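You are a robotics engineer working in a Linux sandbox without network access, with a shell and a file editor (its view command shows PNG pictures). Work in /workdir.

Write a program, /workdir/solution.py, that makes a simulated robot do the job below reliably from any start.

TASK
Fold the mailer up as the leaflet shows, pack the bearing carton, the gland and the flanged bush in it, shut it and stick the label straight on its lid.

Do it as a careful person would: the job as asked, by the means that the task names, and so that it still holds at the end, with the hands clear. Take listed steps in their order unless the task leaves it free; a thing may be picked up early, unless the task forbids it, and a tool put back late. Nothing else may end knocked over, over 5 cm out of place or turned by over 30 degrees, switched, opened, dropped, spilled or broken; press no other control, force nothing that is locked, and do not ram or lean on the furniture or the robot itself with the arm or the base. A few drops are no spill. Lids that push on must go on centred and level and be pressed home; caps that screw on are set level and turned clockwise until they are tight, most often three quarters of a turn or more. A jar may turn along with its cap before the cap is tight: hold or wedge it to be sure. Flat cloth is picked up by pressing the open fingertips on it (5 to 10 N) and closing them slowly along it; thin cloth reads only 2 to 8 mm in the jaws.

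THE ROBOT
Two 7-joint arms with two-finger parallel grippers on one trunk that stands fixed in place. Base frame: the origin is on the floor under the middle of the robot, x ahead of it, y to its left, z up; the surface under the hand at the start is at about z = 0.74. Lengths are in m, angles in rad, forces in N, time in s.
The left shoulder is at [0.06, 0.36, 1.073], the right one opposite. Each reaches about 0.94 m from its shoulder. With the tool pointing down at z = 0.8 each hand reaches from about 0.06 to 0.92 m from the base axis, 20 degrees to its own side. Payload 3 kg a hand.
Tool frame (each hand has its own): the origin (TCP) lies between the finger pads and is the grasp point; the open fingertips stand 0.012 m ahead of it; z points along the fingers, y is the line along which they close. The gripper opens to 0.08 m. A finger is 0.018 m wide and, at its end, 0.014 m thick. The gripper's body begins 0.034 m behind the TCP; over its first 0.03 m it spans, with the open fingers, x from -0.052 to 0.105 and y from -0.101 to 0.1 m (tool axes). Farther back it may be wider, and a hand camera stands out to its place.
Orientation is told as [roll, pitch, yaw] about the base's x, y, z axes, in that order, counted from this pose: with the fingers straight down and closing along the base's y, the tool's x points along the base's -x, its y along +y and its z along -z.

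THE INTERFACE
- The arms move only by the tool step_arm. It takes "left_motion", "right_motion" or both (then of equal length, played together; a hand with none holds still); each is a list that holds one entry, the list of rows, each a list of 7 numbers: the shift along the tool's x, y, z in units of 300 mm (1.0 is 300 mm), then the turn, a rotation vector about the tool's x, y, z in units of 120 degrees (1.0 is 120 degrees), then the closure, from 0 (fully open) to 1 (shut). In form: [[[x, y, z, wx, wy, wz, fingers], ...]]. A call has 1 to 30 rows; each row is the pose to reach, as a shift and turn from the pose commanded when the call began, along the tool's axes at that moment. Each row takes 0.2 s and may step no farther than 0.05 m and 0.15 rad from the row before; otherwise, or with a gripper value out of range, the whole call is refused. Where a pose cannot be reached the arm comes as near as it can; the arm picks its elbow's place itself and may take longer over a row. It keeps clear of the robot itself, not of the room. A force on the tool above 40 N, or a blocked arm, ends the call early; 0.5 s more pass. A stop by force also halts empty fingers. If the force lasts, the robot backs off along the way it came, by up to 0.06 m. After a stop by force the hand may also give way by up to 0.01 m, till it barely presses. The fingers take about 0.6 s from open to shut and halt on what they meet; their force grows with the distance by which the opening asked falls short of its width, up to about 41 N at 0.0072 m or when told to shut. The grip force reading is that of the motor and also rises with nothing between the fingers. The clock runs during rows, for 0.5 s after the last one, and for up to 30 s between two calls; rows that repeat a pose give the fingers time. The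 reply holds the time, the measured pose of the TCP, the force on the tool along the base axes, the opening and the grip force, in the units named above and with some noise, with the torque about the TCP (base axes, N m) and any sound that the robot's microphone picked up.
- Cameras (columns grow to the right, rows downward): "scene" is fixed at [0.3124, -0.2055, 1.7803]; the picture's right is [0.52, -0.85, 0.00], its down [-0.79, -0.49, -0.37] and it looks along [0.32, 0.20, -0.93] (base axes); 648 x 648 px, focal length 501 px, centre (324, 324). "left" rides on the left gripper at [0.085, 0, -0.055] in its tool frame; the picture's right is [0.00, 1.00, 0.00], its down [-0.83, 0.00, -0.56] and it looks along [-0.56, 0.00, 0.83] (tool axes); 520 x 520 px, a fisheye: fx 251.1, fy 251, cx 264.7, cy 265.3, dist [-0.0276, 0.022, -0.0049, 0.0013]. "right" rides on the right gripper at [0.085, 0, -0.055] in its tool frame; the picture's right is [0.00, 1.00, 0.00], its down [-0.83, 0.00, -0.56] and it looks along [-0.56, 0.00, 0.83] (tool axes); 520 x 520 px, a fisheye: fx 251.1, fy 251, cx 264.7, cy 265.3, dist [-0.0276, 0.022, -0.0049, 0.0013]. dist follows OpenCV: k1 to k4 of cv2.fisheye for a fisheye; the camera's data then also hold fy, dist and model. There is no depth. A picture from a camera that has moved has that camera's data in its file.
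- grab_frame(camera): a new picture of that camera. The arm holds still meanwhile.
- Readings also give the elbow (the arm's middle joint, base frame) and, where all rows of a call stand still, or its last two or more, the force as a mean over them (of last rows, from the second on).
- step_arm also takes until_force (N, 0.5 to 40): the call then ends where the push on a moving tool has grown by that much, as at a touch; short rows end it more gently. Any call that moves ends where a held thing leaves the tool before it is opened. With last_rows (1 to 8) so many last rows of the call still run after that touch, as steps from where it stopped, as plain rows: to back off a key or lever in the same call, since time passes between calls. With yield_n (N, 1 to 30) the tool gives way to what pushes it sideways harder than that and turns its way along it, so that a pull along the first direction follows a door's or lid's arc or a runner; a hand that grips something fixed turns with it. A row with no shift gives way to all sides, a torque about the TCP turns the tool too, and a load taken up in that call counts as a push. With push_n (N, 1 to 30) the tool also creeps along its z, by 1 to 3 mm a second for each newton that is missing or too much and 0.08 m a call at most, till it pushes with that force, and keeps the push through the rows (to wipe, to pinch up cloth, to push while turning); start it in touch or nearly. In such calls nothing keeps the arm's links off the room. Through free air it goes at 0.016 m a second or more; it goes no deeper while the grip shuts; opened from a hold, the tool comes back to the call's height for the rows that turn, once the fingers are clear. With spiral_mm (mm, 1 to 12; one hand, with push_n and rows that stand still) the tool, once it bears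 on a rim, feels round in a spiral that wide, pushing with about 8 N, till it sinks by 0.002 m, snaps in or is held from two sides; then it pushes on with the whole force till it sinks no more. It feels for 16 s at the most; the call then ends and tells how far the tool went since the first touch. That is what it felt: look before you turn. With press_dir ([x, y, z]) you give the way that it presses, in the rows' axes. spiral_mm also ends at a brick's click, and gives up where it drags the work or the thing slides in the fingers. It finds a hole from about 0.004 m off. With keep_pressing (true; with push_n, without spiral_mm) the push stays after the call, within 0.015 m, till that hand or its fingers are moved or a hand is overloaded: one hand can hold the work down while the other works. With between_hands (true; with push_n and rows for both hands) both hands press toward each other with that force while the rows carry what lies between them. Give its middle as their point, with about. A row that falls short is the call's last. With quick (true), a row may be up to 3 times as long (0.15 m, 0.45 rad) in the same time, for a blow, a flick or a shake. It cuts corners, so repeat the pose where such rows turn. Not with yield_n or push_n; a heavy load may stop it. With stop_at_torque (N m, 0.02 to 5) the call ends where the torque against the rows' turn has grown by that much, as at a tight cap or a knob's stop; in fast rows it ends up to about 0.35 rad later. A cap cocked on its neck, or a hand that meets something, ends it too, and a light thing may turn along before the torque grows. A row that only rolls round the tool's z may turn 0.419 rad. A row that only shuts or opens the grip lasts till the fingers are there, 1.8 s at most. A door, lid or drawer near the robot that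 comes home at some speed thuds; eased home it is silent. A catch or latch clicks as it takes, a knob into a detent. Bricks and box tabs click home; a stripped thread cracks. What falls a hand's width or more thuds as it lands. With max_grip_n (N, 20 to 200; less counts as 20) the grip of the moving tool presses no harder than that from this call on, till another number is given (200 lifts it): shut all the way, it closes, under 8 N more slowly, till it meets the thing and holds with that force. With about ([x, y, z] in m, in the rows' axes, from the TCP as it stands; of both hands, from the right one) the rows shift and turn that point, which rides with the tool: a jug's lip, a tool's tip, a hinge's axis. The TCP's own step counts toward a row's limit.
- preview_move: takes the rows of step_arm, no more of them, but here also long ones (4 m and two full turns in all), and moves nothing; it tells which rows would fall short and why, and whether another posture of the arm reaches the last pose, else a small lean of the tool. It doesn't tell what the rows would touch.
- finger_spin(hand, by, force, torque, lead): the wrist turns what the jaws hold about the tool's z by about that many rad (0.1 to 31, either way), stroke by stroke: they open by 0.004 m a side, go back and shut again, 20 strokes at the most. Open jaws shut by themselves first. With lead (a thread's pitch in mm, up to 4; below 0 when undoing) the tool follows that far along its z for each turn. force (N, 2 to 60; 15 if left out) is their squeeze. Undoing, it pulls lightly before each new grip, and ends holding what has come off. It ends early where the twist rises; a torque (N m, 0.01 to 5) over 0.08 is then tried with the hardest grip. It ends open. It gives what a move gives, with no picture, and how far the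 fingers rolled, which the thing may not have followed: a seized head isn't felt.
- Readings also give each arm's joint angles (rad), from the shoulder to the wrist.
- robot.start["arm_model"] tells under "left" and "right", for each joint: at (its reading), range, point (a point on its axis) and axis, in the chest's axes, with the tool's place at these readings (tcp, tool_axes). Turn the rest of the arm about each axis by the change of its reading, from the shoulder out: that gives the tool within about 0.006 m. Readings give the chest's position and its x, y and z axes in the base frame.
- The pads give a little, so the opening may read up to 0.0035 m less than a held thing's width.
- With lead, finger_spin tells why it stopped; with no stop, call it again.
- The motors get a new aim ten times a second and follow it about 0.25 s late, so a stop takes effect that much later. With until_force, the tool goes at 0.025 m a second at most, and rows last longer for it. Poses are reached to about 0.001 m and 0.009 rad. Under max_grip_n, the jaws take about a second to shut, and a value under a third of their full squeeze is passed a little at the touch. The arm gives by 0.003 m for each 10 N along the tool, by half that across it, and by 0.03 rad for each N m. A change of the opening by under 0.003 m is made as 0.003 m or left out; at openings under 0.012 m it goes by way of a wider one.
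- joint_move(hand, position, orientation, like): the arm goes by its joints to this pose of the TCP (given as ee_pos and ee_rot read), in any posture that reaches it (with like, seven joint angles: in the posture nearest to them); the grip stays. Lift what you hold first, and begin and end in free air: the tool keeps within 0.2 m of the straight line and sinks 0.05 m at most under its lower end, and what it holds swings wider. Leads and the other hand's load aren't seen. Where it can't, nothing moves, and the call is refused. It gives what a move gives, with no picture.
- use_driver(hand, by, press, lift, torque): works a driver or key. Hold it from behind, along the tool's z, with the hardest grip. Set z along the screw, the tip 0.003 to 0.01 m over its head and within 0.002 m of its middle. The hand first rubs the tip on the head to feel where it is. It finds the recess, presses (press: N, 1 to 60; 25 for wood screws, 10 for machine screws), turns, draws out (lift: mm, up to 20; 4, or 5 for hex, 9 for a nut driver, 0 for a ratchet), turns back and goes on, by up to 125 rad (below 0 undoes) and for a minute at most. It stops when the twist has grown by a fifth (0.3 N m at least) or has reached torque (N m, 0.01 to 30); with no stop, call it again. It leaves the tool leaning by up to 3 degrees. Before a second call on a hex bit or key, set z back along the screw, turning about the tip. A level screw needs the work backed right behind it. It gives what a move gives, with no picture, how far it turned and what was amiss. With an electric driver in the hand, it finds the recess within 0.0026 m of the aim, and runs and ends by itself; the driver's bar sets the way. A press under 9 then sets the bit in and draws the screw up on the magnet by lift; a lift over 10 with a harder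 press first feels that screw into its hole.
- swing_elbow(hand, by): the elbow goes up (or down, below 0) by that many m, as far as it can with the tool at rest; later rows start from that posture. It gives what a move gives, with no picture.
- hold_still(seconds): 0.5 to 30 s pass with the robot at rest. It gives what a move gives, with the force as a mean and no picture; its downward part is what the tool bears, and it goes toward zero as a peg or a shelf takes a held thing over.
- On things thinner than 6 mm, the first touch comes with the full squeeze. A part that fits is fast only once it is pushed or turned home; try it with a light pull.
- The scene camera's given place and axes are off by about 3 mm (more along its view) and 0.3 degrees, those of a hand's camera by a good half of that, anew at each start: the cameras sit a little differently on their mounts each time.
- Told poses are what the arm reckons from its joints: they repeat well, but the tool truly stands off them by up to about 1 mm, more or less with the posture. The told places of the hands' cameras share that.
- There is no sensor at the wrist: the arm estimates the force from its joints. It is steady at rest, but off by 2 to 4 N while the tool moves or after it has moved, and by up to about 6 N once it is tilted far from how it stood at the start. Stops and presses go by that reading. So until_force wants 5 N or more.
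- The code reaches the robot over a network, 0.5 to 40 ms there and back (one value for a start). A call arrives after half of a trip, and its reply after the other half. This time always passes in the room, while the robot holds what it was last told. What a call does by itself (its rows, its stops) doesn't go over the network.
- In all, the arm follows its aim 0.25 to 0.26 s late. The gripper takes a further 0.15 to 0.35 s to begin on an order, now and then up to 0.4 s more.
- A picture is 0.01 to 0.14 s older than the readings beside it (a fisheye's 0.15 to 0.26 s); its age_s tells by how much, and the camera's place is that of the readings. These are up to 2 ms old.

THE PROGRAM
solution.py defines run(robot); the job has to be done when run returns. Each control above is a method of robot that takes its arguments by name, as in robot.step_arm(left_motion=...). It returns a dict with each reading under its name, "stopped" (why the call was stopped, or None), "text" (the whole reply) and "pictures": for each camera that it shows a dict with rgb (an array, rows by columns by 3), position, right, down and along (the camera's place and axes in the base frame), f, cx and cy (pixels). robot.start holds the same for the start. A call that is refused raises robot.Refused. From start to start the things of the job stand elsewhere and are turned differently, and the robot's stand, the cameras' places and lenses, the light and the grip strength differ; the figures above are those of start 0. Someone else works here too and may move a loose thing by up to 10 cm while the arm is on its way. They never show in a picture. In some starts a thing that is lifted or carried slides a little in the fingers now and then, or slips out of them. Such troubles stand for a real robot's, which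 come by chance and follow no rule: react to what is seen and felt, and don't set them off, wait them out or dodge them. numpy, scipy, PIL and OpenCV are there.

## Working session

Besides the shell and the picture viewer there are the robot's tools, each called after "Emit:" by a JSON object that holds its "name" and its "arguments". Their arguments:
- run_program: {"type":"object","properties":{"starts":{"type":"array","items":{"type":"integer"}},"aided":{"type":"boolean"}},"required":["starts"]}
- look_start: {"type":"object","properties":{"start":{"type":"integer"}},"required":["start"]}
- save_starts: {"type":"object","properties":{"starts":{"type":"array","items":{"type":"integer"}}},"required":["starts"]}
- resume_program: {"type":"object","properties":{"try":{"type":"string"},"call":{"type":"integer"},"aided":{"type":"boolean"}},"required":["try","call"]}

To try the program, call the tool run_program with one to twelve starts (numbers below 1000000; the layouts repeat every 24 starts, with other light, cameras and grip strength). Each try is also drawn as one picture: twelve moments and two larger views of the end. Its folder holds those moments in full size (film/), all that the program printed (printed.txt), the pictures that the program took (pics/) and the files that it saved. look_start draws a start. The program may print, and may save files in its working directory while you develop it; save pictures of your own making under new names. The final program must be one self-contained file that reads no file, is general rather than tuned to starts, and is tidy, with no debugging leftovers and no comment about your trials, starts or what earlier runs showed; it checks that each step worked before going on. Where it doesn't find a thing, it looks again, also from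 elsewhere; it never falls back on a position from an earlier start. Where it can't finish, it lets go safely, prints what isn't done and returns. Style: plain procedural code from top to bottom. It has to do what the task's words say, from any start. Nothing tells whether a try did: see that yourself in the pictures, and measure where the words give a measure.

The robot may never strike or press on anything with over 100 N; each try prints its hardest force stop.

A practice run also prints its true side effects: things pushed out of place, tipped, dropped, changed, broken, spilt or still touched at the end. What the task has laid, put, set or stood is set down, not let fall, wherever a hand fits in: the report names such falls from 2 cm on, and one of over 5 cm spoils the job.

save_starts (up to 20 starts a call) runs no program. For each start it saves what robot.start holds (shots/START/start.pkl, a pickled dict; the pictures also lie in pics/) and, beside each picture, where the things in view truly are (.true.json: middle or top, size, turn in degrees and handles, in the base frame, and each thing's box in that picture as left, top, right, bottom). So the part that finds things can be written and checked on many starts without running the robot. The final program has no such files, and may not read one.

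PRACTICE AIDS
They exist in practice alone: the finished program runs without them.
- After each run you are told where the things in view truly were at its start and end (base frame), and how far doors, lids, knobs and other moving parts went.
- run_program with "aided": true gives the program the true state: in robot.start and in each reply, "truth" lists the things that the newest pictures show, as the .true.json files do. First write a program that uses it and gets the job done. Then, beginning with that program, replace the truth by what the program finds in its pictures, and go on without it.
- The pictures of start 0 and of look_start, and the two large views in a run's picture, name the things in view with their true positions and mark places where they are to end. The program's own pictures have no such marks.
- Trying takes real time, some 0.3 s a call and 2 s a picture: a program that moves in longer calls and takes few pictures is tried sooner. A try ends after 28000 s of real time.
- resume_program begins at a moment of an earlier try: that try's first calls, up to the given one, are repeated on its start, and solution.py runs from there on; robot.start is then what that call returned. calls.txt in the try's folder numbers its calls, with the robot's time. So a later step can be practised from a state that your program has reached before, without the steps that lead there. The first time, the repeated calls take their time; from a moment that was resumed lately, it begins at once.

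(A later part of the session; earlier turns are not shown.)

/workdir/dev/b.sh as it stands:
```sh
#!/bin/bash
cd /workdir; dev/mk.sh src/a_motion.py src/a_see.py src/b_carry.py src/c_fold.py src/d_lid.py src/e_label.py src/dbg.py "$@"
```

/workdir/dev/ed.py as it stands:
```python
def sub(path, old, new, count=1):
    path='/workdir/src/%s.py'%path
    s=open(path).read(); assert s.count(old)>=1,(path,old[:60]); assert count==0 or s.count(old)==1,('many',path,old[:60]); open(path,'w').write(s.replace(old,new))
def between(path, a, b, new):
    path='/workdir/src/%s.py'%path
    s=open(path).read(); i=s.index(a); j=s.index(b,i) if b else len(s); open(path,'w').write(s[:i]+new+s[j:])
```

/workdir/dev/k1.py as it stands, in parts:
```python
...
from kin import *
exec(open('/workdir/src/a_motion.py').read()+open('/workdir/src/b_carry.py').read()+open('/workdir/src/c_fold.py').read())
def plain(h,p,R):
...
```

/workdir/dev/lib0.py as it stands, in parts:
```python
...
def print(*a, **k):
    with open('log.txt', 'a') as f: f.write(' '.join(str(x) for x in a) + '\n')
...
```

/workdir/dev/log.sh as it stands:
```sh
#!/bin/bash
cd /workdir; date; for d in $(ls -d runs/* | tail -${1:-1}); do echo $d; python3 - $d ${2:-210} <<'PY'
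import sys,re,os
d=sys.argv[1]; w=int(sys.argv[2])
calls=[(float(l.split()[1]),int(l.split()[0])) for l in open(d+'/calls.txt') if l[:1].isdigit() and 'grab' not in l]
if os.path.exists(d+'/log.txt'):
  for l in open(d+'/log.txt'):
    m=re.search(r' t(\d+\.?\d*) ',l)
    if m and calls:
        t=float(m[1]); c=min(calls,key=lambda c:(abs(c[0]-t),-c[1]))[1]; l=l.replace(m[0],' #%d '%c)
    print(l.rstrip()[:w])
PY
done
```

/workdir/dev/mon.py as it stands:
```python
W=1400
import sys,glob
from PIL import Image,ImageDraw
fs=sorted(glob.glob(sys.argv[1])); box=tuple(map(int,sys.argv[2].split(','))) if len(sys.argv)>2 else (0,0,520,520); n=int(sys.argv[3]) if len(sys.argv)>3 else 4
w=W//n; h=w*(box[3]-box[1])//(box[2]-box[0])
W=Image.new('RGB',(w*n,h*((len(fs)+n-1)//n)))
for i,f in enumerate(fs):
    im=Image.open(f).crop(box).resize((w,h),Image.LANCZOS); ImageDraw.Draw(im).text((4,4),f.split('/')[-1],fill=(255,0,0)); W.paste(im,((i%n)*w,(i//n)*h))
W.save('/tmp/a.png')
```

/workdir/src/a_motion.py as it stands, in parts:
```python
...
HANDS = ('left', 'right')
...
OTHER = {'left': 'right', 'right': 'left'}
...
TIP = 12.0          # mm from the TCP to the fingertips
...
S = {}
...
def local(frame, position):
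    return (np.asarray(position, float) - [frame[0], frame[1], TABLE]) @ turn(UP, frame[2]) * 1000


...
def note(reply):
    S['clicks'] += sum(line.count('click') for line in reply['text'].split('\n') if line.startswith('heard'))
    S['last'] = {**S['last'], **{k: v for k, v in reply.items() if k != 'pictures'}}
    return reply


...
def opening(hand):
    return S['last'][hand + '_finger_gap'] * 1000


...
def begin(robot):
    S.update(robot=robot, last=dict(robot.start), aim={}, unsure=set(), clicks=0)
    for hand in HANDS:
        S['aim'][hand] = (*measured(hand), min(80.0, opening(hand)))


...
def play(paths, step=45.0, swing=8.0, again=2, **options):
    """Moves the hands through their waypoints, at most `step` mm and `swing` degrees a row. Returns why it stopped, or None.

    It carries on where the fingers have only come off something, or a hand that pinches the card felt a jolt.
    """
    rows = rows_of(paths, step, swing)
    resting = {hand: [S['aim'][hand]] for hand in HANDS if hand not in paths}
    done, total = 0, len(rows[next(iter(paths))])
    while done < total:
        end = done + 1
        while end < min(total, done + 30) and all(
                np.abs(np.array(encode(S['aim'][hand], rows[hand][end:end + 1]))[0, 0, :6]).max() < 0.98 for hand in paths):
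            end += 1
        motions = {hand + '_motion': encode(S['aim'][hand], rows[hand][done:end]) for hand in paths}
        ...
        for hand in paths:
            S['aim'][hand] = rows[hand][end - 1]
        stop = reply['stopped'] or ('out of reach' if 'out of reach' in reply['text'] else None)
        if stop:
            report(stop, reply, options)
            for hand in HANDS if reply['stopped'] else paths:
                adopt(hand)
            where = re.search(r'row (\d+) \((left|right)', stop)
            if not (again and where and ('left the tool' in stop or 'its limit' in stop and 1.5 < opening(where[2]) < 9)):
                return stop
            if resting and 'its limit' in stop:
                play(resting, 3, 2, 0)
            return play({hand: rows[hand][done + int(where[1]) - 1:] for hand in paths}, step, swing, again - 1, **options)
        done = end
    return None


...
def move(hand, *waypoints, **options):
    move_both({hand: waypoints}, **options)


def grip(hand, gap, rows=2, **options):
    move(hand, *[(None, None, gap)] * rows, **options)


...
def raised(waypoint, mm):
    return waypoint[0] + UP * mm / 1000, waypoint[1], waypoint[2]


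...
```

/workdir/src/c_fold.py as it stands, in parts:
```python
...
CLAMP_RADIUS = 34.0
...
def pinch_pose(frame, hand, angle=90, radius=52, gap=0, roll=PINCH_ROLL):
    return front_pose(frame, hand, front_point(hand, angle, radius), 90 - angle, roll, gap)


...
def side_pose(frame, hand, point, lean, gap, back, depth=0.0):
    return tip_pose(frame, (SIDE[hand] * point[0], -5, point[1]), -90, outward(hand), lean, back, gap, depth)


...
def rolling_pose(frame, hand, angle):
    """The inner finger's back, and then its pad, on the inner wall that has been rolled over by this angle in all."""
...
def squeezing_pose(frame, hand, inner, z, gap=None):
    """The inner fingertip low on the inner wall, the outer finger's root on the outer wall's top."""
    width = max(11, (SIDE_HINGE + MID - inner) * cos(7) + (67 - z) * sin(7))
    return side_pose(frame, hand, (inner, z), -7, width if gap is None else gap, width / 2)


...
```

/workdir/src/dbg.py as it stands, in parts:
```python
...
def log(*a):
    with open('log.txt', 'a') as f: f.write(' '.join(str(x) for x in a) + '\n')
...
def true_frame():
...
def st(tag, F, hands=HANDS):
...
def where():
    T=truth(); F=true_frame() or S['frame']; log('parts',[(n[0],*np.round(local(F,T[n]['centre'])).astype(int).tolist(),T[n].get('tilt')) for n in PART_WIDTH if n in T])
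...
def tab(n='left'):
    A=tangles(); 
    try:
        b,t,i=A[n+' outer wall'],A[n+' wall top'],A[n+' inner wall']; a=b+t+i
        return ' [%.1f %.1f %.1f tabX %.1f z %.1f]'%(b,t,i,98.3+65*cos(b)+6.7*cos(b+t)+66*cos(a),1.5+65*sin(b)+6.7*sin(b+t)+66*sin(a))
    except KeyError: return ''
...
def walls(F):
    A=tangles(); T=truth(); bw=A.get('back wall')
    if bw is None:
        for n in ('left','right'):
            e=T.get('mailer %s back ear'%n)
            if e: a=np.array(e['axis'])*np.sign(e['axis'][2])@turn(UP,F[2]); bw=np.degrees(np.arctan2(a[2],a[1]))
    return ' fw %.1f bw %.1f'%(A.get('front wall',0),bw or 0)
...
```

Emit:
{"name": "resume_program", "arguments": {"try": "178_start265", "call": 181, "aided": true}}

```text
start 265: the program ran to its end; ended at 331 s after 5 calls; force stops 0; side effects: sp box front is still touched; sp box left inner is still touched; sp box right back ear is still touched; picture: runs/179_start265/film.png
truly, at the start (base frame, m): mailer middle [0.579, -0.236, 0.741], turned -8.0 degrees; bearing carton middle [0.45, 0.166, 0.748], turned -34.0 degrees; mailer inside top [0.58, -0.232, 0.743], turned -8.0 degrees; gland middle [0.652, 0.284, 0.748], turned 131.0 degrees; flanged bush middle [0.396, 0.071, 0.749], turned 149.0 degrees; label middle [0.435, -0.415, 0.815], turned -119.0 degrees; mailer front wall middle [0.567, -0.326, 0.741], turned to 0.0 degrees (shut 90.0, open 0.0); mailer tuck flap middle [0.617, 0.029, 0.741], turned to -0.0 degrees (shut 90.0, open 0.0); label feeder middle [0.473, -0.436, 0.777], turned -119.0 degrees; mailer left lid wing middle [0.495, -0.04, 0.741], turned to 0.0 degrees (shut 90.0, open 0.0); mailer left front ear middle [0.447, -0.308, 0.741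], turned to -0.0 degrees (shut 90.0, open 0.0); mailer lid middle [0.605, -0.056, 0.741], turned to -0.0 degrees (shut 90.0, open 0.0); mailer right front ear middle [0.687, -0.342, 0.741], turned to -0.0 degrees (shut 90.0, open 0.0); mailer left outer wall middle [0.45, -0.218, 0.741], turned to -0.0 degrees (shut 90.0, open 0.0); mailer right outer wall middle [0.709, -0.254, 0.741], turned to -0.0 degrees (shut 90.0, open 0.0); mailer back wall middle [0.592, -0.145, 0.741], turned to -0.0 degrees (shut 90.0, open 0.0)
truly, at the end (base frame, m): mailer middle [0.485, 0.088, 0.742], turned -89.0 degrees; bearing carton middle [0.58, 0.42, 0.748], turned 5.0 degrees; mailer inside top [0.489, 0.088, 0.743], turned -89.0 degrees; gland middle [0.659, 0.341, 0.748], turned 148.0 degrees; label middle [0.435, -0.415, 0.815], turned -119.0 degrees; mailer right front ear middle [0.452, -0.008, 0.773], turned to 88.1 degrees (shut 90.0, open 0.0); mailer left inner wall middle [0.484, 0.179, 0.845], turned to 5.0 degrees (shut 90.0, open 0.0); mailer left wall top middle [0.484, 0.186, 0.81], turned to 5.7 degrees (shut 90.0, open 0.0); mailer left lid wing middle [0.54, 0.2, 0.865], turned to -0.3 degrees (shut 90.0, open 0.0); mailer front wall middle [0.425, 0.087, 0.774], turned to 88.2 degrees (shut 90.0, open 0.0); mailer right outer wall middle [0.487, -0.043, 0.742], turned to 0.7 degrees (shut 90.0, open 0.0); mailer left outer wall middle [0.484, 0.186, 0.774], turned to 90.1 degrees (shut 90.0, open 0.0); mailer right back ear middle [0.518, -0.006, 0.772], turned to 91.0 degrees (shut 90.0, open 0.0); mailer left front ear middle [0.45, 0.182, 0.774], turned to 89.7 degrees (shut 90.0, open 0.0); mailer left back ear middle [0.516, 0.183, 0.772], turned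 to 90.0 degrees (shut 90.0, open 0.0); mailer right wall top middle [0.487, -0.079, 0.742], turned to 0.9 degrees (shut 90.0, open 0.0)
truly, parts that move: mailer front wall turns from 90 (shut) to 0 (open) degrees: 0 at the start, 0 to 142.8 on the way, 88.2 at the end; mailer tuck flap turns from 90 (shut) to 0 (open) degrees: -0 at the start, -0 to -0 on the way, -0 at the end; mailer left lid wing turns from 90 (shut) to 0 (open) degrees: 0 at the start, -0.3 to 1.4 on the way, -0.3 at the end; mailer left front ear turns from 90 (shut) to 0 (open) degrees: -0 at the start, -3.7 to 168.4 on the way, 89.7 at the end; mailer lid turns from 90 (shut) to 0 (open) degrees: -0 at the start, -0 to 0.1 on the way, 0 at the end; mailer right front ear turns from 90 (shut) to 0 (open) degrees: -0 at the start, -16.7 to 172 on the way, 88.1 at the end; mailer left outer wall turns from 90 (shut) to 0 (open) degrees: -0 at the start, -0 to 90.1 on the way, 90.1 at the end; mailer right outer wall turns from 90 (shut) to 0 (open) degrees: -0 at the start, -0.1 to 7.3 on the way, 0.7 at the end
```

```bash
cd /workdir; dev/log.sh 1 260 | tail -40; d=$(ls -d runs/* | tail -1); python3 dev/mon.py "$d/q_*.png" 0,0,648,648 2
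```

```text
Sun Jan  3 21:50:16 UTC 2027
runs/179_start265
frame (np.float64(0.4845546565786685), np.float64(0.08894105354565293), np.float64(-89.19819531736364)) true (np.float64(0.48481045682724005), np.float64(0.08800384481900217), np.float64(-89.27526556320797)) [-0.   -0.    0.25  0.84 -1.08  0.39]
start #181 L(-254.1 -5.0 79.4) F(3 -0 -0) g39.9 R(77.5 -57.7 35.1) F(2 -2 12) g7.8 M(0.9 0.2 -0.1) bw=91 fw=88 low=38
[('left', [1.838, -0.52, -2.053, 2.646, -0.342, 0.342, 0.086], [0.181, 0.5238, 1.328]), ('right', [0.302, 0.539, 0.408, 2.339, -0.173, 0.236, -0.763], [0.2671, -0.2609, 1.305])]
time: 330.8
left_ee_pos: [0.4774, 0.2149, 0.8569]
left_ee_rot: [-0.256, -0.002, 0.017]
left_wrist_force: [-1.0, -2.0, -0.3]
left_wrist_torque: [0.32, 0.09, 0.05]
left_finger_gap: 0.0399
left_finger_force: 0.1
left_joint angles: [2.119, -0.363, -1.943, 2.635, -0.257, 0.335, 0.403]
left_elbow: [0.1991, 0.4399, 1.3581]
right_ee_pos: [0.4283, 0.0106, 0.7751]
right_ee_rot: [0.044, -0.173, 1.576]
right_wrist_force: [-3.5, -1.0, 15.0]
right_still pressing with: 14
right_wrist_torque: [-0.14, -1.14, -0.19]
right_finger_gap: 0.0082
right_finger_force: 1.4
right_joint angles: [0.302, 0.539, 0.408, 2.339, -0.175, 0.236, -0.763]
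right_elbow: [0.2671, -0.2609, 1.305]
left joints allow a turn about the tool's z of: [4.712, -2.094]
chest position: [-0.0004, -0.0, 1.0729]
chest axes: [[1.0, 0.0, 0.0003], [0.0, 1.0, 0.0001], [-0.0003, -0.0001, 1.0]]
up None #183 L(-126.0 -5.4 116.9) F(2 -1 -0) g39.9 R(77.5 -57.3 35.1) F(1 -4 15) g8.2 M(1.1 0.5 -0.1) fw=88 lbe=90 lfe=90 liw=5 low=90 lwt=6
[('left', [2.119, -0.363, -1.943, 2.635, -0.257, 0.335, 0.403], [0.1991, 0.4399, 1.3581]), ('right', [0.302, 0.539, 0.408, 2.339, -0.175, 0.236, -0.763], [0.2671, -0.2609, 1.305])]
```

View /tmp/a.png

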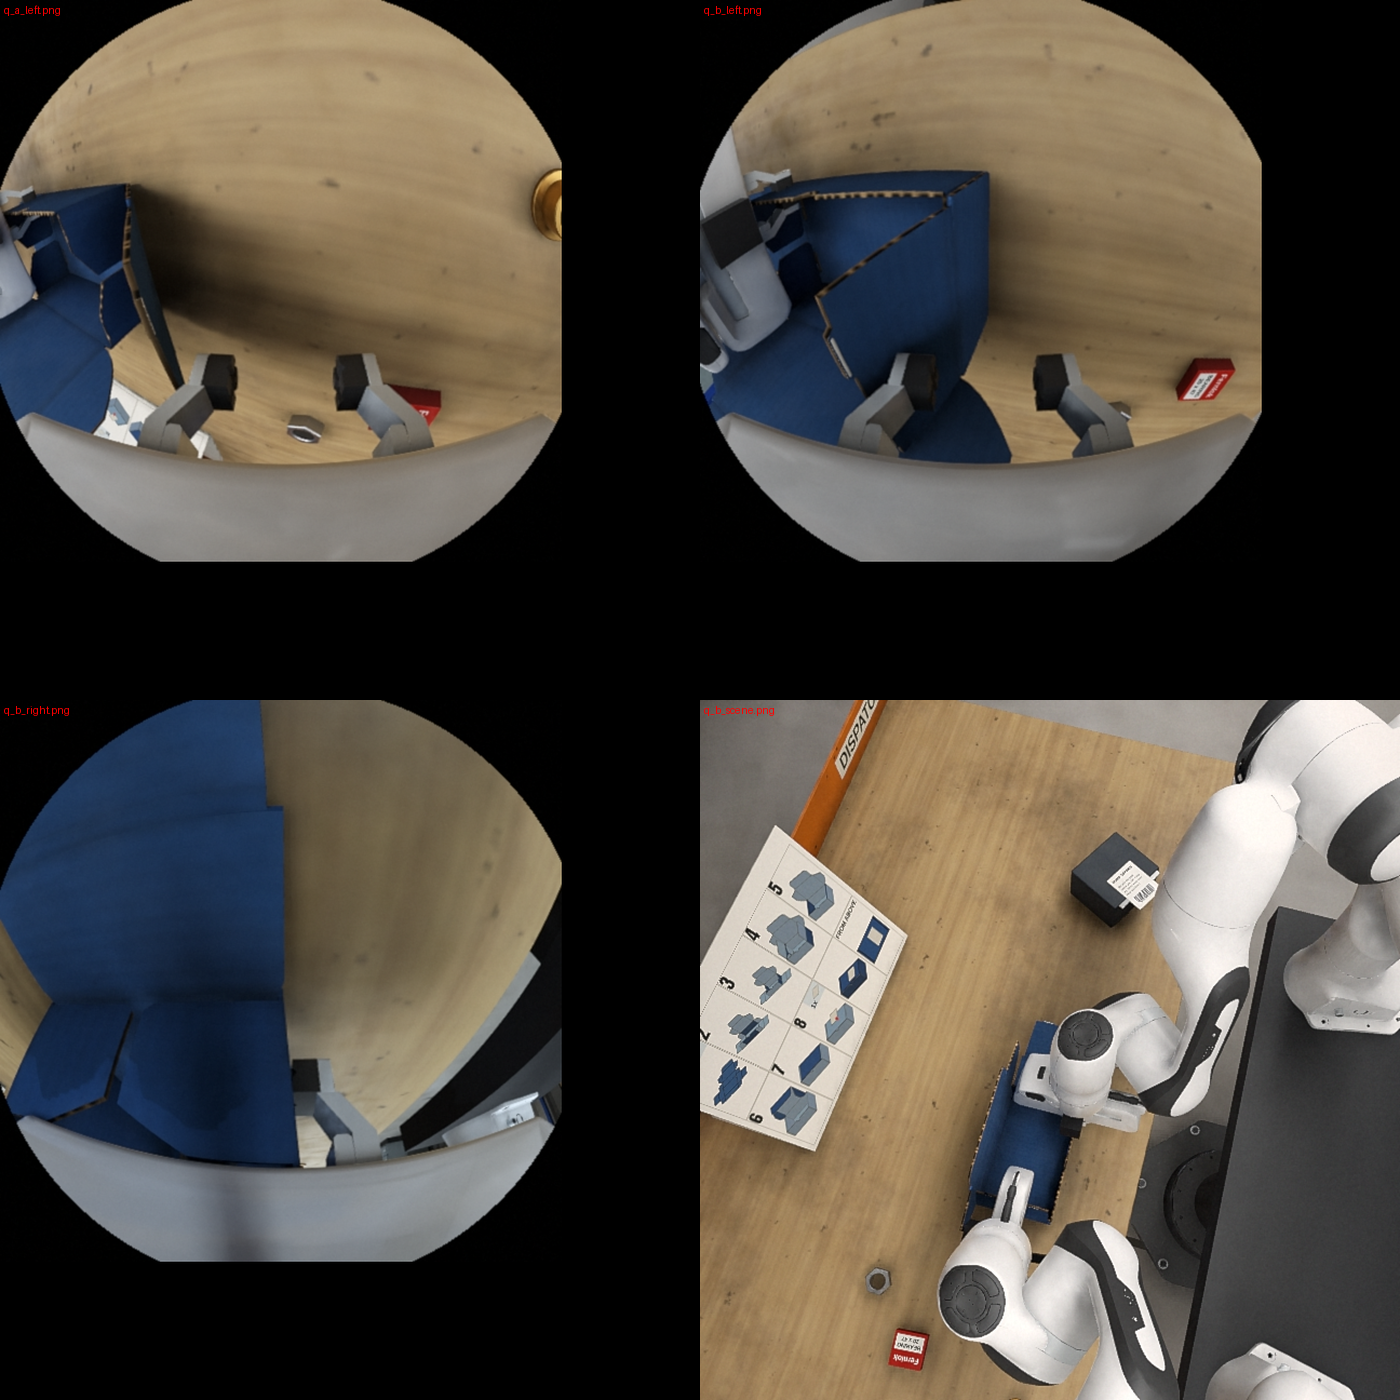

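```bash
cd /workdir; cat src/d_lid.py; grep -n "^def attempt" -A16 src/*.py | cut -d- -f3-; grep -n "push_n\|until_force\|yield_n" src/[a-e]_*.py | cut -c1-170
```

```text
# ---------------------------------------------------------------- packing

PACKING = {'gland': (-49, -22, 12, 15), 'flanged bush': (49, -22, 12, 15), 'bearing carton': (0, -2, 0, 24)}


def packing_pose(frame, name, above=0.0, gap=0.0):
    x, y, lean, z = PACKING[name]
    return tip_pose(frame, (x, y, z + above), -90, 180 if x > 0 else 0, lean, gap=gap)


def slide_box(goal, hand):
    travel(hand, look_pose(S['frame'], hand), 280)
    take_front_wall(hand, 50, 88.5)
    move(hand, *[pinch_pose(frame, hand, 88.5, 50.5) for frame in frames_between(S['frame'], near(goal, S['frame']))], step=12, swing=3); st('box slid', goal)
    S['frame'] = goal
    leave_front_wall(hand)


def settle_box(goal):
    """The right hand looks for the open box, and slides it to the goal if it stands elsewhere."""
    if apart(look('right', shift=(60, 0, 0)), goal) > 15:
        attempt(slide_box, goal, 'right')
        look('right', shift=(60, 0, 0))


def roomy_frame(name):
    """Where the box was folded, or farther right if the left hand and its wrist need the room to take a part."""
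    for shift in (0, 0.04, 0.08, 0.12, 0.16):
        frame = (S['work'][0], S['work'][1] - shift, S['work'][2])
        x, y, _ = local(frame, (*S['parts'][name][:2], TABLE))
        if x < -228 and np.hypot(x + 135, y - WALL_HINGE) > 112:
            break
    return frame


def fetch_part(name):
    for _ in range(6):
        goal = roomy_frame(name)
        travel('left', part_pose(S['parts'][name], 270, choose_grasp(name), 80), 280)
        settle_box(goal)
        if pick_part(name):
            settle_box(goal)
            return
    raise Trouble('the %s could not be taken' % name)


def put_in(name):
    """Brings a part round the lid's wing and sets it down in the box. Tells whether it stayed in the fingers till there."""
    fetch_part(name)
    for height in (60, 270, 270):
        frame = S['frame']
        beside = [(*tip_pose(frame, point, -90)[:2], None) for point in ((-265, 20, 90), (-175, -12, 90))]
        if local(frame, S['aim']['left'][0])[1] > 0 or height > 60:
            move('left', *route('left', beside[0], height), beside[1])
        travel('left', packing_pose(frame, name, 70), 100)
        if not has_moved('right'):
            break
    if holds_part(name):
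        play({'left': [packing_pose(frame, name, 12)]}, step=16)
        play({'left': [packing_pose(frame, name)]}, step=3); st('down', frame)
    held = holds_part(name)
    let_go('left', opening('left') + 7)
    move('left', packing_pose(frame, name, 72, None), *beside[::-1])
    if not held:
        travel('left', tip_pose(frame, (-20, 10, 240), -90, gap=80), 260)
        see_part(name, take_pictures('left'))
    return held


def in_box(name):
    x, y, _ = local(S['frame'], (*S['parts'][name][:2], TABLE))
    return abs(x) < 82 and abs(y) < 50


def pack():
    reset_posture('left')
    for name in PACKING:
        check(any(put_in(name) or in_box(name) for _ in range(4)), 'the %s did not get into the box' % name); where()
        del S['parts'][name]


# ---------------------------------------------------------------- the lid

LID_HINGE = np.array([0.0, 59.0, 66.6])
LID_LENGTH, WING_HINGE = 114.6, 87.0
TUCK_BEND = 116.0   # far enough for its edge to pass well behind the front wall


def wing_pose(frame, hand, x, y, gap, z=128):
    """A hand that comes from its own side, with the fingers closing across the upright lid."""
    return tip_pose(frame, (SIDE[hand] * (x + 3.5), y, z), outward(hand), outward(hand), 66, gap=gap)


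def fold_wing(frame, hand):
    """The front finger sweeps the wing round, and the fingers then squeeze it flat on the lid."""
    def sweep(angle, z=128):
        return wing_pose(frame, hand, WING_HINGE + 44 * cos(angle) + MID * sin(angle),
                         LID_HINGE[1] - 44 * sin(angle) + MID * cos(angle) + THICK_FINGER + 20, 40, z)
    travel(hand, wing_pose(frame, hand, 175, 110, 40), 190)
    move(hand, sweep(-20), step=25); st('behind', frame)
    move(hand, *[sweep(angle) for angle in (0, 15, 30, 45, 60, 75, 90)], step=12); st('90', frame)
    move(hand, wing_pose(frame, hand, 62, 49, 40), step=8); st('in', frame)
    move(hand, *[wing_pose(frame, hand, 62, 58 - gap * 9 / 40, gap) for gap in (32, 24, 16, 8, 0, 0)], max_grip_n=200); st('squeezed', frame)
    check(4 < opening(hand) < 9, 'the %s wing is not folded' % hand)


def leave_wing(frame, hand):
    move(hand, *[wing_pose(frame, hand, 62, 58 - gap * 9 / 40, gap) for gap in (12, 12, 24, 40, 40)]); st('opened', frame)
    move(hand, wing_pose(frame, hand, 130, 49, 40), step=14); st('rest', frame)


def lid_point(lid, tuck, radius):
    """A point (Y, z) on the outside of the lid or its tuck, that far from the crease between them (below 0: on the lid)."""
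    angle = lid + (tuck if radius > 0 else 0)
    return LID_HINGE[1:] + LID_LENGTH * np.array([-sin(lid), cos(lid)]) + [MID * cos(angle) - radius * sin(angle), MID * sin(angle) + radius * cos(angle)]


def tuck_pose(frame, hand, point, lean, gap, back):
    return tip_pose(frame, (0, *point), outward(hand), -90, lean, back, gap)


def straddling(frame, hand, lid):
    """The fingertips on both faces of the lid's front corner."""
    front, rear = lid_point(lid, TUCK_BEND, 42), lid_point(lid, TUCK_BEND, -46)
    return tuck_pose(frame, hand, (front + rear) / 2, np.degrees(np.arctan2(*(rear - front)[::-1])), np.linalg.norm(rear - front), 0)


def fold_tuck(frame, hand):
    """The front finger sweeps the tuck over, and the rear one then closes on the lid behind it."""
    def sweep(angle, gap=76):
        back = np.interp(angle, (35, 70), (THICK_FINGER, 0)) + gap / 2
        return tuck_pose(frame, hand, lid_point(0, angle, np.interp(angle, (35, 70), (48, 42))), np.interp(angle, (-25, 35), (-8, -32)), gap, -back)
    travel(hand, sweep(-25), 275); st('behind', frame)
    move(hand, *[sweep(angle) for angle in (0, 15, 35, 55, 70)], step=10); st('70', frame)
    move(hand, *[sweep(angle) for angle in (85, 100, TUCK_BEND)], step=8); st('110', frame)
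    move(hand, sweep(TUCK_BEND, 63), *[straddling(frame, hand, 0)] * 3, step=6); st('straddled', frame)


def shut_lid(frame, hand):
    """The fingers swing the lid down with its tuck bent in, till the tuck is behind the front wall, and one presses it home."""
    def pressing(lid, lean, gap=80):
        return tuck_pose(frame, hand, lid_point(lid, 0, -46), lean, gap, gap / 2)
    for lids in ((8, 16, 24, 32), (38, 44, 50), (55, 60, 64)):
        move(hand, *[straddling(frame, hand, lid) for lid in lids], step=9, swing=4); st('lid %d' % lids[-1], frame)
    move(hand, pressing(68, 20, 53), pressing(72, 10, 53), step=4, swing=4); st('open', frame)
    move(hand, *[pressing(lid, 0) for lid in (78, 82, 86, 90)], step=5, swing=4); st('lid 90', frame)
    move(hand, raised(pressing(90, 0), -3), step=1); st('pressed', frame)
    move(hand, raised(pressing(90, 0), 80), step=10); st('off', frame)


def shut():
    """Folds the wings and the tuck, each while the other hand holds the box, and shuts the lid."""
    for _ in range(3):
        travel('left', rest_pose('left'), 280)
        settle_box(S['work'])
        for hand in HANDS:
            reset_posture(hand, HOLDING)
        travel('left', pinch_pose(S['frame'], 'left', 90, 90, 30), 100)
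        if not has_moved('right'):
            break
    take_front_wall('left', 50, 88.5)
    frame = S['frame']
    fold_wing(frame, 'right')
    leave_front_wall('left')
    fold_wing(frame, 'left')
    leave_wing(frame, 'left')
    fold_tuck(frame, 'left')
    leave_wing(frame, 'right')
    shut_lid(frame, 'left')
    travel_both({hand: look_pose(frame, hand) for hand in HANDS}, 200)
    see_mailer(HANDS, *[{'lid': lid, 'tuck': 90, 'left wing': 95, 'right wing': 95} for lid in (90, 70, 50)]); where()
    check(angle_of('lid') > 84, 'the lid did not stay shut')
src/a_see.py:331:def attempt(step, frame, hand):
    """Does a step with one hand. If that is stopped, the hand backs off and the other one takes its place again."""
    hold = S['aim'][OTHER[hand]]
    try:
        step(frame, hand)
    except Trouble as trouble:
        print('Backing off, as %s.' % trouble); log('ATTEMPT', step.__name__, trouble)
        back_off(hand)
        play({OTHER[hand]: [hold]}, 12, 3)
        if 'out of reach' in str(trouble):
            reset_posture(hand)


def square_to_robot(frame):
    return max(0.44, frame[0]), frame[1], -90.0


src/c_fold.py:228:    grip(hand, 8, 3, push_n=14, keep_pressing=True); st('kept' + walls(S['frame']), S['frame'])
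src/e_label.py:113:            play({hand: [(np.array([*position[:2], TABLE + (GRASP_HEIGHT + TIP) / 1000]), rotation, 0)]}, step=5, until_force=8)
```

```bash
cd /workdir; grep -n "grab_frame\|joint_move" runs/178_start269/calls.txt | cut -d: -f2 | tr '\n' ';'; echo; cat runs/178_start269/printed.txt;  cat runs/178_start267/printed.txt; ls runs/178_start269/pics | grep png | tr '\n' ' '
```

```text
3 4.6 s grab_frame;4 4.6 s grab_frame;7 12.7 s grab_frame;8 12.7 s grab_frame;12 24.0 s grab_frame;21 38.3 s grab_frame;25 43.4 s grab_frame;34 58.3 s grab_frame;38 63.2 s grab_frame;39 63.2 s grab_frame;51 90.4 s grab_frame;52 90.5 s grab_frame;55 94.4 s grab_frame;56 94.4 s grab_frame;67 118.3 s grab_frame;68 118.3 s grab_frame;71 121.6 s grab_frame;72 121.6 s grab_frame;82 137.9 s grab_frame;83 137.9 s grab_frame;86 143.2 s grab_frame;87 143.3 s grab_frame;100 168.7 s grab_frame;107 189.9 s joint_move;120 212.2 s joint_move;126 220.1 s grab_frame;138 248.1 s grab_frame;141 253.9 s joint_move;154 278.2 s joint_move;159 282.8 s grab_frame;171 310.2 s grab_frame;183 335.1 s grab_frame;192 351.0 s grab_frame;221 434.3 s grab_frame;223 442.6 s joint_move;237 465.3 s joint_move;243 471.6 s grab_frame;254 494.2 s grab_frame;265 519.4 s grab_frame;269 529.5 s joint_move;276 538.1 s grab_frame;279 541.3 s grab_frame;285 550.8 s grab_frame;289 555.6 s grab_frame;297 567.6 s grab_frame;300 570.9 s grab_frame;306 580.7 s grab_frame;310 585.9 s grab_frame;318 598.2 s grab_frame;321 601.5 s grab_frame;327 610.1 s grab_frame;331 616.2 s grab_frame;339 627.7 s grab_frame;341 633.0 s joint_move;347 641.2 s joint_move;354 652.3 s grab_frame;392 719.7 s grab_frame;393 719.8 s grab_frame;397 726.4 s grab_frame;408 751.1 s grab_frame;412 756.2 s grab_frame;427 790.6 s grab_frame;429 791.9 s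 grab_frame;
The mailer is folded, packed, shut and labelled.
The mailer is folded, packed, shut and labelled.
000_left.png 000_right.png 000_scene.png 003_left.png 004_right.png 008_left.png 009_right.png 014_left.png 026_left.png 031_left.png 042_left.png 047_left.png 048_right.png 064_left.png 065_right.png 068_left.png 069_right.png 084_left.png 085_right.png 089_left.png 090_right.png 102_left.png 103_right.png 106_left.png 107_right.png 123_left.png 154_right.png 168_right.png 192_left.png 205_left.png 218_left.png 228_left.png 261_left.png 284_right.png 296_right.png 308_right.png 320_right.png 323_left.png 329_right.png 334_right.png 342_right.png 345_left.png 351_right.png 356_right.png 364_right.png 367_left.png 373_right.png 378_right.png 386_right.png 402_right.png 441_left.png 442_right.png 447_right.png 458_right.png 462_right.png 478_right.png 480_right.png 
```

```bash
cd /workdir; sed -n '192,222p' runs/178_start269/calls.txt | awk '{printf "%s:%.1f ", $1, $2-p; p=$2}'; echo; for s in 263 264 266 267 268 270 271 272 281 284; do python3 - <<E
import re
L=[l.split() for l in open('runs/178_start$s/calls.txt') if re.match(r'\d+ [\d.]+ s',l)]
jm=[i for i,l in enumerate(L) if l[3]=='joint_move']
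g=[i for i,l in enumerate(L) if l[3]=='grab_frame']
k=jm[4]; b=max(i for i in g if i<k); a=max(i for i in g if i<b)
print($s,L[a][0],' '.join('%.1f'%(float(L[i][1])-float(L[i-1][1])) for i in range(a+1,b)))
E
done; python3 dev/mon.py 'runs/178_start269/pics/26*_left.png' 60,100,360,400 2
```

```text
192:351.0 193:1.6 194:1.1 195:2.5 196:2.9 197:2.4 198:3.0 199:1.2 200:1.1 201:7.7 202:3.0 203:3.9 204:1.4 205:2.3 206:6.6 207:0.7 208:3.9 209:2.8 210:6.6 211:0.7 212:3.9 213:7.8 214:6.6 215:1.1 216:3.9 217:1.2 218:1.7 219:0.7 220:1.0 221:0.0 222:2.7 
263 174 1.6 1.1 2.5 2.9 2.5 3.1 2.4 2.9 3.9 1.2 1.7 1.0
264 172 1.6 1.2 2.7 2.9 2.3 3.1 7.7 3.0 3.9 1.1 2.3 1.0
266 167 1.5 1.1 2.5 2.9 2.3 3.0 7.8 2.9 3.9 1.1 2.2 1.0
267 188 1.8 1.1 2.7 2.9 2.3 3.0 7.4 2.9 3.9 1.1 2.2 1.0
268 179 1.6 1.1 2.5 2.9 2.3 3.1 7.8 2.9 3.9 1.3 2.2 1.0
270 206 1.5 1.1 2.6 2.9 2.3 3.0 1.1 1.1 2.9 2.9 3.9 1.1 1.9 0.7 1.0
271 173 1.6 1.1 2.5 3.0 2.3 3.1 2.8 3.0 3.9 1.1 2.3 1.0
272 171 1.8 1.1 2.7 2.9 2.4 3.0 2.5 3.0 3.9 1.1 2.3 1.0
281 188 1.7 1.1 2.5 2.9 2.4 3.0 2.5 2.9 3.9 1.1 1.7 1.0
284 171 1.6 1.1 2.5 3.0 2.3 3.0 2.8 2.9 3.9 1.1 1.8 1.0
```

```bash
cd /workdir; cat > src/t1.py <<'E'
SHOW=('lfe','lbe')
VAR='A'
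def quick(name,cams=('left',)):
    for c in cams: Image.fromarray(note(S['robot'].grab_frame(camera=c))['pictures'][c]['rgb']).save('q_%s_%s.png'%(name,c))
def run(robot):
    begin(robot); S.update(mount={h:np.zeros(6) for h in HANDS},parts={}); log(S['last']['text'][:900]); hand='left'
    quick('a',('scene','left','right')); frame=S['frame']=true_frame(); st('start'+tab()+walls(frame),frame)
    hold=(*raised(pinch_pose(frame,'right',94.5,CLAMP_RADIUS),-7)[:2],8); log('hold',np.round(local(frame,hold[0]),1))
    S['aim']['right']=(*S['aim']['right'][:2],8)
    play({'right':[hold]},3,2,0); st('held'+tab()+walls(frame),frame)
    if VAR=='B': grip('right', 8, 3, push_n=14, keep_pressing=True); st('kept'+tab()+walls(frame),frame)
    move(hand, *[rolling_pose(frame, hand, angle) for angle in (190, 200, 215, 230, 240, 247)], step=7, max_grip_n=40)
    clicks=S['clicks']
    drawing = [(79, 22), (82, 22), (85, 22.5), (88, 23), (91, 23), (92, 23, 8), (92, 23, 5), (92, 23, 0), (92, 23, 0)]
    def palm(z):
        return side_pose(frame, hand, (95.5, z - TIP), 0, 24, 0)
    for pushing in ([15] * 3, [12] * 18, [11] * 18, [10] * 18):
        stop = play({hand: [squeezing_pose(frame, hand, *at) for at in drawing]}, step=7, max_grip_n=40); st('closed' + tab(hand) + walls(frame), frame)
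        stop = stop or play({hand: [squeezing_pose(frame, hand, 92, z, 0) for z in (23, 23, *pushing, 22.5)]}, step=2, max_grip_n=20); st('pushed' + tab(hand) + walls(frame), frame)
        stop = stop or play({hand: [palm(z) for z in (35, 35, 35, 35, 26, 26, 26, 38)]}, step=2); st('palm' + tab(hand) + walls(frame), frame)
        if stop:
            play({OTHER[hand]: [hold]}, 3, 2)
        if S['clicks'] > clicks:
            break
    move(hand, palm(38), palm(118)); quick('b'); st('off'+tab()+walls(frame), frame)
E
dev/b.sh src/t1.py
```

```text
(no output)
```

Emit:
{"name": "resume_program", "arguments": {"try": "178_start269", "call": 199, "aided": true}}

```text
start 269: the program ran to its end; ended at 403 s after 15 calls; force stops 1, the hardest at 40 N; side effects: sp box front is still touched; picture: runs/180_start269/film.png
truly, at the start (base frame, m): mailer middle [0.602, -0.041, 0.742], turned 98.0 degrees; bearing carton middle [0.725, 0.402, 0.748], turned 92.0 degrees; mailer inside top [0.598, -0.042, 0.743], turned 98.0 degrees; gland middle [0.616, 0.238, 0.748], turned -158.0 degrees; flanged bush middle [0.48, 0.274, 0.749], turned -9.0 degrees; label middle [0.556, -0.374, 0.815], turned -63.0 degrees; mailer left back ear middle [0.53, -0.174, 0.742], turned to 0.0 degrees (shut 90.0, open 0.0); mailer left outer wall middle [0.62, -0.171, 0.742], turned to 0.1 degrees (shut 90.0, open 0.0); mailer left wall top middle [0.625, -0.206, 0.742], turned to -0.0 degrees (shut 90.0, open 0.0); mailer right inner wall middle [0.574, 0.159, 0.742], turned to 0.0 degrees (shut 90.0, open 0.0); mailer left inner wall middle [0.63, -0.241, 0.742], turned to -0.0 degrees (shut 90.0, open 0.0); mailer back wall middle [0.511, -0.054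, 0.742], turned to -0.0 degrees (shut 90.0, open 0.0); mailer left lid wing middle [0.437, -0.177, 0.742], turned to 0.0 degrees (shut 90.0, open 0.0); mailer right wall top middle [0.579, 0.124, 0.742], turned to -0.0 degrees (shut 90.0, open 0.0); label feeder middle [0.595, -0.355, 0.777], turned -63.0 degrees; mailer left front ear middle [0.708, -0.149, 0.742], turned to 0.0 degrees (shut 90.0, open 0.0)
truly, at the end (base frame, m): mailer middle [0.54, 0.088, 0.741], turned -90.0 degrees; bearing carton middle [0.725, 0.402, 0.748], turned 92.0 degrees; mailer inside top [0.544, 0.088, 0.743], turned -90.0 degrees; gland middle [0.621, 0.421, 0.748], turned -144.0 degrees; flanged bush middle [0.462, 0.48, 0.749], turned 7.0 degrees; label middle [0.556, -0.374, 0.815], turned -63.0 degrees; mailer right front ear middle [0.505, -0.012, 0.774], turned to 78.2 degrees (shut 90.0, open 0.0); mailer left wall top middle [0.54, 0.183, 0.807], turned to 80.8 degrees (shut 90.0, open 0.0); mailer front wall middle [0.48, 0.088, 0.774], turned to 87.7 degrees (shut 90.0, open 0.0); mailer left lid wing middle [0.607, 0.199, 0.864], turned to 1.3 degrees (shut 90.0, open 0.0); mailer left inner wall middle [0.54, 0.18, 0.776], turned to 99.1 degrees (shut 90.0, open 0.0); mailer left outer wall middle [0.54, 0.187, 0.774], turned to 89.7 degrees (shut 90.0, open 0.0); mailer left front ear middle [0.506, 0.183, 0.774], turned to 89.5 degrees (shut 90.0, open 0.0); mailer right outer wall middle [0.54, -0.043, 0.742], turned to 0.1 degrees (shut 90.0, open 0.0); mailer left back ear middle [0.575, 0.183, 0.774], turned to 89.5 degrees (shut 90.0, open 0.0); mailer right back ear middle [0.576, -0.014, 0.774], turned to 73.6 degrees (shut 90.0, open 0.0)
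truly, parts that move: mailer left back ear turns from 90 (shut) to 0 (open) degrees: 0 at the start, 0 to 172 on the way, 89.5 at the end; mailer left outer wall turns from 90 (shut) to 0 (open) degrees: 0.1 at the start, 0 to 90.4 on the way, 89.7 at the end; mailer left wall top turns from 90 (shut) to 0 (open) degrees: -0 at the start, -0 to 99 on the way, 80.8 at the end; mailer right inner wall turns from 90 (shut) to 0 (open) degrees: 0 at the start, 0 to 0.3 on the way, 0.3 at the end; mailer left inner wall turns from 90 (shut) to 0 (open) degrees: -0 at the start, -0 to 121.7 on the way, 99.1 at the end; mailer back wall turns from 90 (shut) to 0 (open) degrees: -0 at the start, -0 to 90.3 on the way, 83.2 at the end; mailer left lid wing turns from 90 (shut) to 0 (open) degrees: 0 at the start, 0 to 1.3 on the way, 1.3 at the end; mailer right wall top turns from 90 (shut) to 0 (open) degrees: -0 at the start, -0 to 0.8 on the way, 0.6 at the end
```

```bash
cd /workdir; dev/log.sh 1 230 | tail -50
```

```text
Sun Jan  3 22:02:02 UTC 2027
runs/180_start269
time: 365.7
left_ee_pos: [0.532, 0.1802, 0.7781]
left_ee_rot: [0.1, -0.007, -0.023]
left_wrist_force: [1.7, -1.2, 0.1]
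left_wrist_torque: [-0.18, 0.28, 0.18]
left_finger_gap: 0.0175
left_finger_force: 7.2
left_joint angles: [2.618, -0.703, -2.307, 2.246, -1.066, 0.7, 1.103]
left_elbow: [0.3039, 0.4311, 1.278]
right_ee_pos: [0.4737, 0.0166, 0.775]
right_ee_rot: [0.03, -0.17, 1.543]
right_wrist_force: [0.5, -0.2, 0.9]
right_wrist_torque: [-0.02, 0.06, 0.09]
right_finger_gap: 0.0078
right_finger_force: 0.4
right_joint angles: [0.265, 0.604, 0.407, 2.211, -0.246, 0.298, -0.716]
right_elbow: [0.285, -0.265, 1.2901]
left joints allow a turn about the tool's z of: [4.887, -1.047]
chest position: [-0.0001, -0.0, 1.073]
chest axes: [[1.0, 0.0, -0.0001], [0.0, 1.0, 0.0], [0.0001, 0.0, 1.0]]
stops so far: 1, the hardest at 40 N
stopped in row 4 (right hand): the force on the tool passed its limit a
start [90.4 68.7 111.3 tabX 92.0 z 2.9] fw 84.1 bw 82.6 #199 L(-94.5 -4.9 38.1) F(1 2 0) g17.5 R(69.8 -61.1 35.0) F(0 1 1) g7.8 M(0.0 0.0 0.0) lbe=90 lfe=90
hold [ 76.  -56.3  28.4]
held [90.0 69.8 104.3 tabX 85.2 z 3.2] fw 86.7 bw 82.7 #203 L(-94.5 -5.8 37.4) F(2 0 1) g16.8 R(72.7 -57.0 34.4) F(-6 -3 15) g8.2 M(-2.4 1.4 0.9) tilt1 lbe=90 lfe=90
closed [90.2 51.7 121.7 tabX 85.4 z 5.0] fw 86.6 bw 79.9 #205 L(-93.9 -6.2 37.2) F(5 -3 5) g15.0 R(73.8 -56.2 34.3) F(-4 -1 12) g7.8 M(-1.5 2.6 0.9) lbe=90 lfe=90
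pushed [90.4 58.3 121.2 tabX 92.0 z 4.0] fw 86.6 bw 81.5 #206 L(-96.1 -6.0 36.9) F(1 -3 8) g10.8 R(73.8 -56.1 34.3) F(-3 -1 15) g7.8 M(-1.6 2.7 1.0) lbe=90 lfe=90
palm [89.1 74.1 95.5 tabX 80.0 z 3.7] fw 86.7 bw 82.4 #207 L(-95.0 -6.2 36.8) F(3 -1 -1) g24.0 R(74.3 -55.9 34.3) F(-2 -1 15) g7.8 M(-1.4 2.7 0.9) lbe=89 lfe=89
STOP stopped in row 5 (left hand): the held thing left the tool; the commanded pose is now the  [] [[2.548, -0.778, -2.22, 2.227, -1.154, 0.808, 1.164], [0.206, 0.623, 0.452, 2.18, -0.22, 0.368, -0.773]]
closed [90.4 66.8 113.1 tabX 92.0 z 3.1] fw 84.4 bw 82.7 #209 L(-96.7 -4.2 36.3) F(0 2 2) g10.4 R(74.8 -55.8 34.4) F(2 0 2) g7.8 M(-2.5 4.4 0.7) lbe=90 lfe=90
pushed [90.4 74.5 105.7 tabX 92.1 z 2.2] fw 84.4 bw 83.2 #211 L(-96.8 -4.6 35.6) F(-0 1 2) g10.7 R(74.7 -55.9 34.3) F(1 -0 0) g7.8 M(-2.5 4.3 0.8) lbe=90 lfe=90
palm [89.7 81.0 99.1 tabX 91.8 z 1.6] fw 87.1 bw 86.0 #212 L(-95.9 -4.8 36.9) F(0 -1 0) g23.8 R(74.7 -55.8 34.3) F(1 0 1) g7.8 M(-2.5 4.2 0.7) lbe=90 lfe=90 heard: click, click
off [89.7 80.8 99.1 tabX 91.6 z 1.6] fw 87.7 bw 86.0 #213 L(-95.7 -5.1 117.9) F(2 -0 -1) g23.8 R(74.8 -55.6 34.4) F(0 0 -1) g7.8 M(-2.5 4.3 0.8) lbe=90 lfe=90
```

```bash
cd /workdir; cat > /tmp/e.py <<'E'
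import sys; sys.path.insert(0,'dev')
from ed import *
sub('a_motion','''    It carries on where the fingers have only come off something, or a hand that pinches the card felt a jolt.
''','''    It carries on where the fingers have only come off something, or a hand that pinches the card felt a jolt.
    After any other jolt it feels its way on, and stops if something is in the way.
''')
sub('a_motion','''            if not (again and where and ('left the tool' in stop or 'its limit' in stop and 1.5 < opening(where[2]) < 9)):
                return stop
            if resting and 'its limit' in stop:
                play(resting, 3, 2, 0)
''','''            jolt = 'its limit' in stop and 'until_force' not in options
            if not (again and where and (jolt or 'left the tool' in stop)):
                return stop
            if jolt and not (1.5 < opening(where[2]) < 9 or 'push_n' in options):
                options['until_force'] = FEELING_FORCE
            if jolt and resting:
                play(resting, 3, 2, 0)
''')
E
python3 /tmp/e.py; sed -n 1,40p src/a_motion.py; grep -n "play(" src/[a-e]_*.py | cut -c1-200; grep -h "^STOP" runs/1[2-7]*/log.txt | grep -v "left the tool\|out of reach" | cut -c1-100 | sed 's/row [0-9]*/row N/' | sort | uniq -c
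```

```text
"""Folds the mailer up, packs the three parts in it, shuts it and sticks the label on its lid.

Angles are in degrees. Base positions are in m; points of a frame, heights and gaps are in mm.
A frame is (x, y, yaw) on the table. The mailer's lies in the middle of its floor, with X to its right and Y toward its lid.
A waypoint is (position, rotation, gap). S holds what has been seen and where the hands were last sent.
"""
import re
from itertools import product

import numpy as np
import cv2
from scipy.spatial.transform import Rotation as Rot

HANDS = ('left', 'right')
SIDE = {'left': -1, 'right': 1}
OTHER = {'left': 'right', 'right': 'left'}
TABLE = 0.74
UP = np.array([0.0, 0.0, 1.0])
DOWN_POSE = np.diag([-1.0, 1.0, -1.0])
TIP = 12.0          # mm from the TCP to the fingertips
HALF_FINGER = 8.8   # mm, half a finger's width
THICK_FINGER = 14.0
WORKING = {'left': [0.25, 0.2, 0.0, 2.0, 0.0, 1.0, 0.25], 'right': [-0.25, 0.2, 0.0, 2.0, 0.0, 1.0, -0.25]}     # joint angles: elbows up
HOLDING = {**WORKING, 'left': [-1.1, 0.8, 1.05, 1.9, -0.75, 1.1, 0.0]}                                          # the left elbow out
S = {}


class Trouble(Exception):
    """A step that did not work."""


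def check(condition, trouble):
    if not condition:
        raise Trouble(trouble)


# ---------------------------------------------------------------- geometry

def sin(a):
    return np.sin(np.radians(a))
src/a_motion.py:137:def play(paths, step=45.0, swing=8.0, again=2, **options):
src/a_motion.py:167:                play(resting, 3, 2, 0)
src/a_motion.py:168:            return play({hand: rows[hand][done + int(where[1]) - 1:] for hand in paths}, step, swing, again - 1, **options)
src/a_motion.py:174:    stop = play(paths, **options)
src/a_motion.py:245:    stop = play({hand: route(hand, goal, height) for hand, goal in goals.items()})
src/a_motion.py:248:        if stop and play({hand: route(hand, goal, height)}):
src/a_motion.py:249:            play({hand: [raised(S['aim'][hand], 100)]}); log('POSTURE', hand)
src/a_motion.py:271:    play({hand: [(None, None, min(80, opening(hand) + 14))] * 4 + [(clear, None, None), (clear + 0.06 * UP, None, None)]}, step=15)
src/a_see.py:339:        play({OTHER[hand]: [hold]}, 12, 3)
src/b_carry.py:148:    stop = play(poses(way[:1], 9, 8), 8) or play(poses(way[:1], 9, 1), 3)
src/b_carry.py:150:        st('down', way[0]); stop = play(poses(way[:1], 1), 3) or play(poses(way[1:], 1), 8, 2.5); st('slid', way[-1])
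src/b_carry.py:153:            play(poses(way[-1:], 5), 3)
src/b_carry.py:197:    if not play({'left': [part_pose(seen, GRASP_HEIGHT, grasp, 80)]}, step=4):
src/b_carry.py:234:        play({'left': [part_pose(spot, GRASP_HEIGHT + 0.3, grasp, 0)]}, step=2.5); st('parked ' + name, S['frame'], ['left'])
src/c_fold.py:79:        if not (play({hand: [pinch_pose(frame, hand, now, radius + 6, 30)]}, step=12) or play({hand: [pinch_pose(frame, hand, now, radius, 30)]}, step=2)):
src/c_fold.py:261:        stop = play({hand: [squeezing_pose(frame, hand, *at) for at in drawing]}, step=7, max_grip_n=40); st('closed' + tab(hand) + walls(frame), frame)
src/c_fold.py:262:        stop = stop or play({hand: [squeezing_pose(frame, hand, 92, z, 0) for z in (23, 23, *pushing, 22.5)]}, step=2, max_grip_n=20); st('pushed' + tab(hand) + walls(frame), frame)
src/c_fold.py:263:        stop = stop or play({hand: [palm(z) for z in (35, 35, 35, 35, 26, 26, 26, 38)]}, step=2); st('palm' + tab(hand) + walls(frame), frame)
src/c_fold.py:265:            play({OTHER[hand]: [hold]}, 3, 2)
src/d_lid.py:61:        play({'left': [packing_pose(frame, name, 12)]}, step=16)
src/d_lid.py:62:        play({'left': [packing_pose(frame, name)]}, step=3); st('down', frame)
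src/e_label.py:113:            play({hand: [(np.array([*position[:2], TABLE + (GRASP_HEIGHT + TIP) / 1000]), rotation, 0)]}, step=5, until_force=8)
src/e_label.py:116:    play({hand: route(hand, rest_pose(hand), 270) for hand in HANDS})
      1 STOP stopped in row N (left hand): the arm was blocked; the commanded pose is now the measured  [] [
      2 STOP stopped in row N (left hand): the force on the tool passed its limit at 40 N (the readings [] [
      1 STOP stopped in row N (left hand): the force on the tool passed its limit at 41 N (the reading [] [
      1 STOP stopped in row N (left hand): the force on the tool passed its limit at 45 N (the readings [] [
      1 STOP stopped in row N (left hand): the force on the tool passed its limit at 46 N (the readings [] [
      1 STOP stopped in row N (left hand): the force on the tool passed its limit at 48 N (the readings [] [
      1 STOP stopped in row N (left hand): the force on the tool passed its limit at 52 N (the readings [] [
      1 STOP stopped in row N (left hand): the force on the tool passed its limit at 53 N (the reading [] [
      1 STOP stopped in row N (left hand): the force on the tool passed its limit at 81 N (the readings [] [
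      6 STOP stopped in row N (right hand): the force on the tool passed its limit at 40 N (the readin [] [
      4 STOP stopped in row N (right hand): the force on the tool passed its limit at 40 N (the reading [] [
      1 STOP stopped in row N (right hand): the force on the tool passed its limit at 79 N (the reading [] [
```

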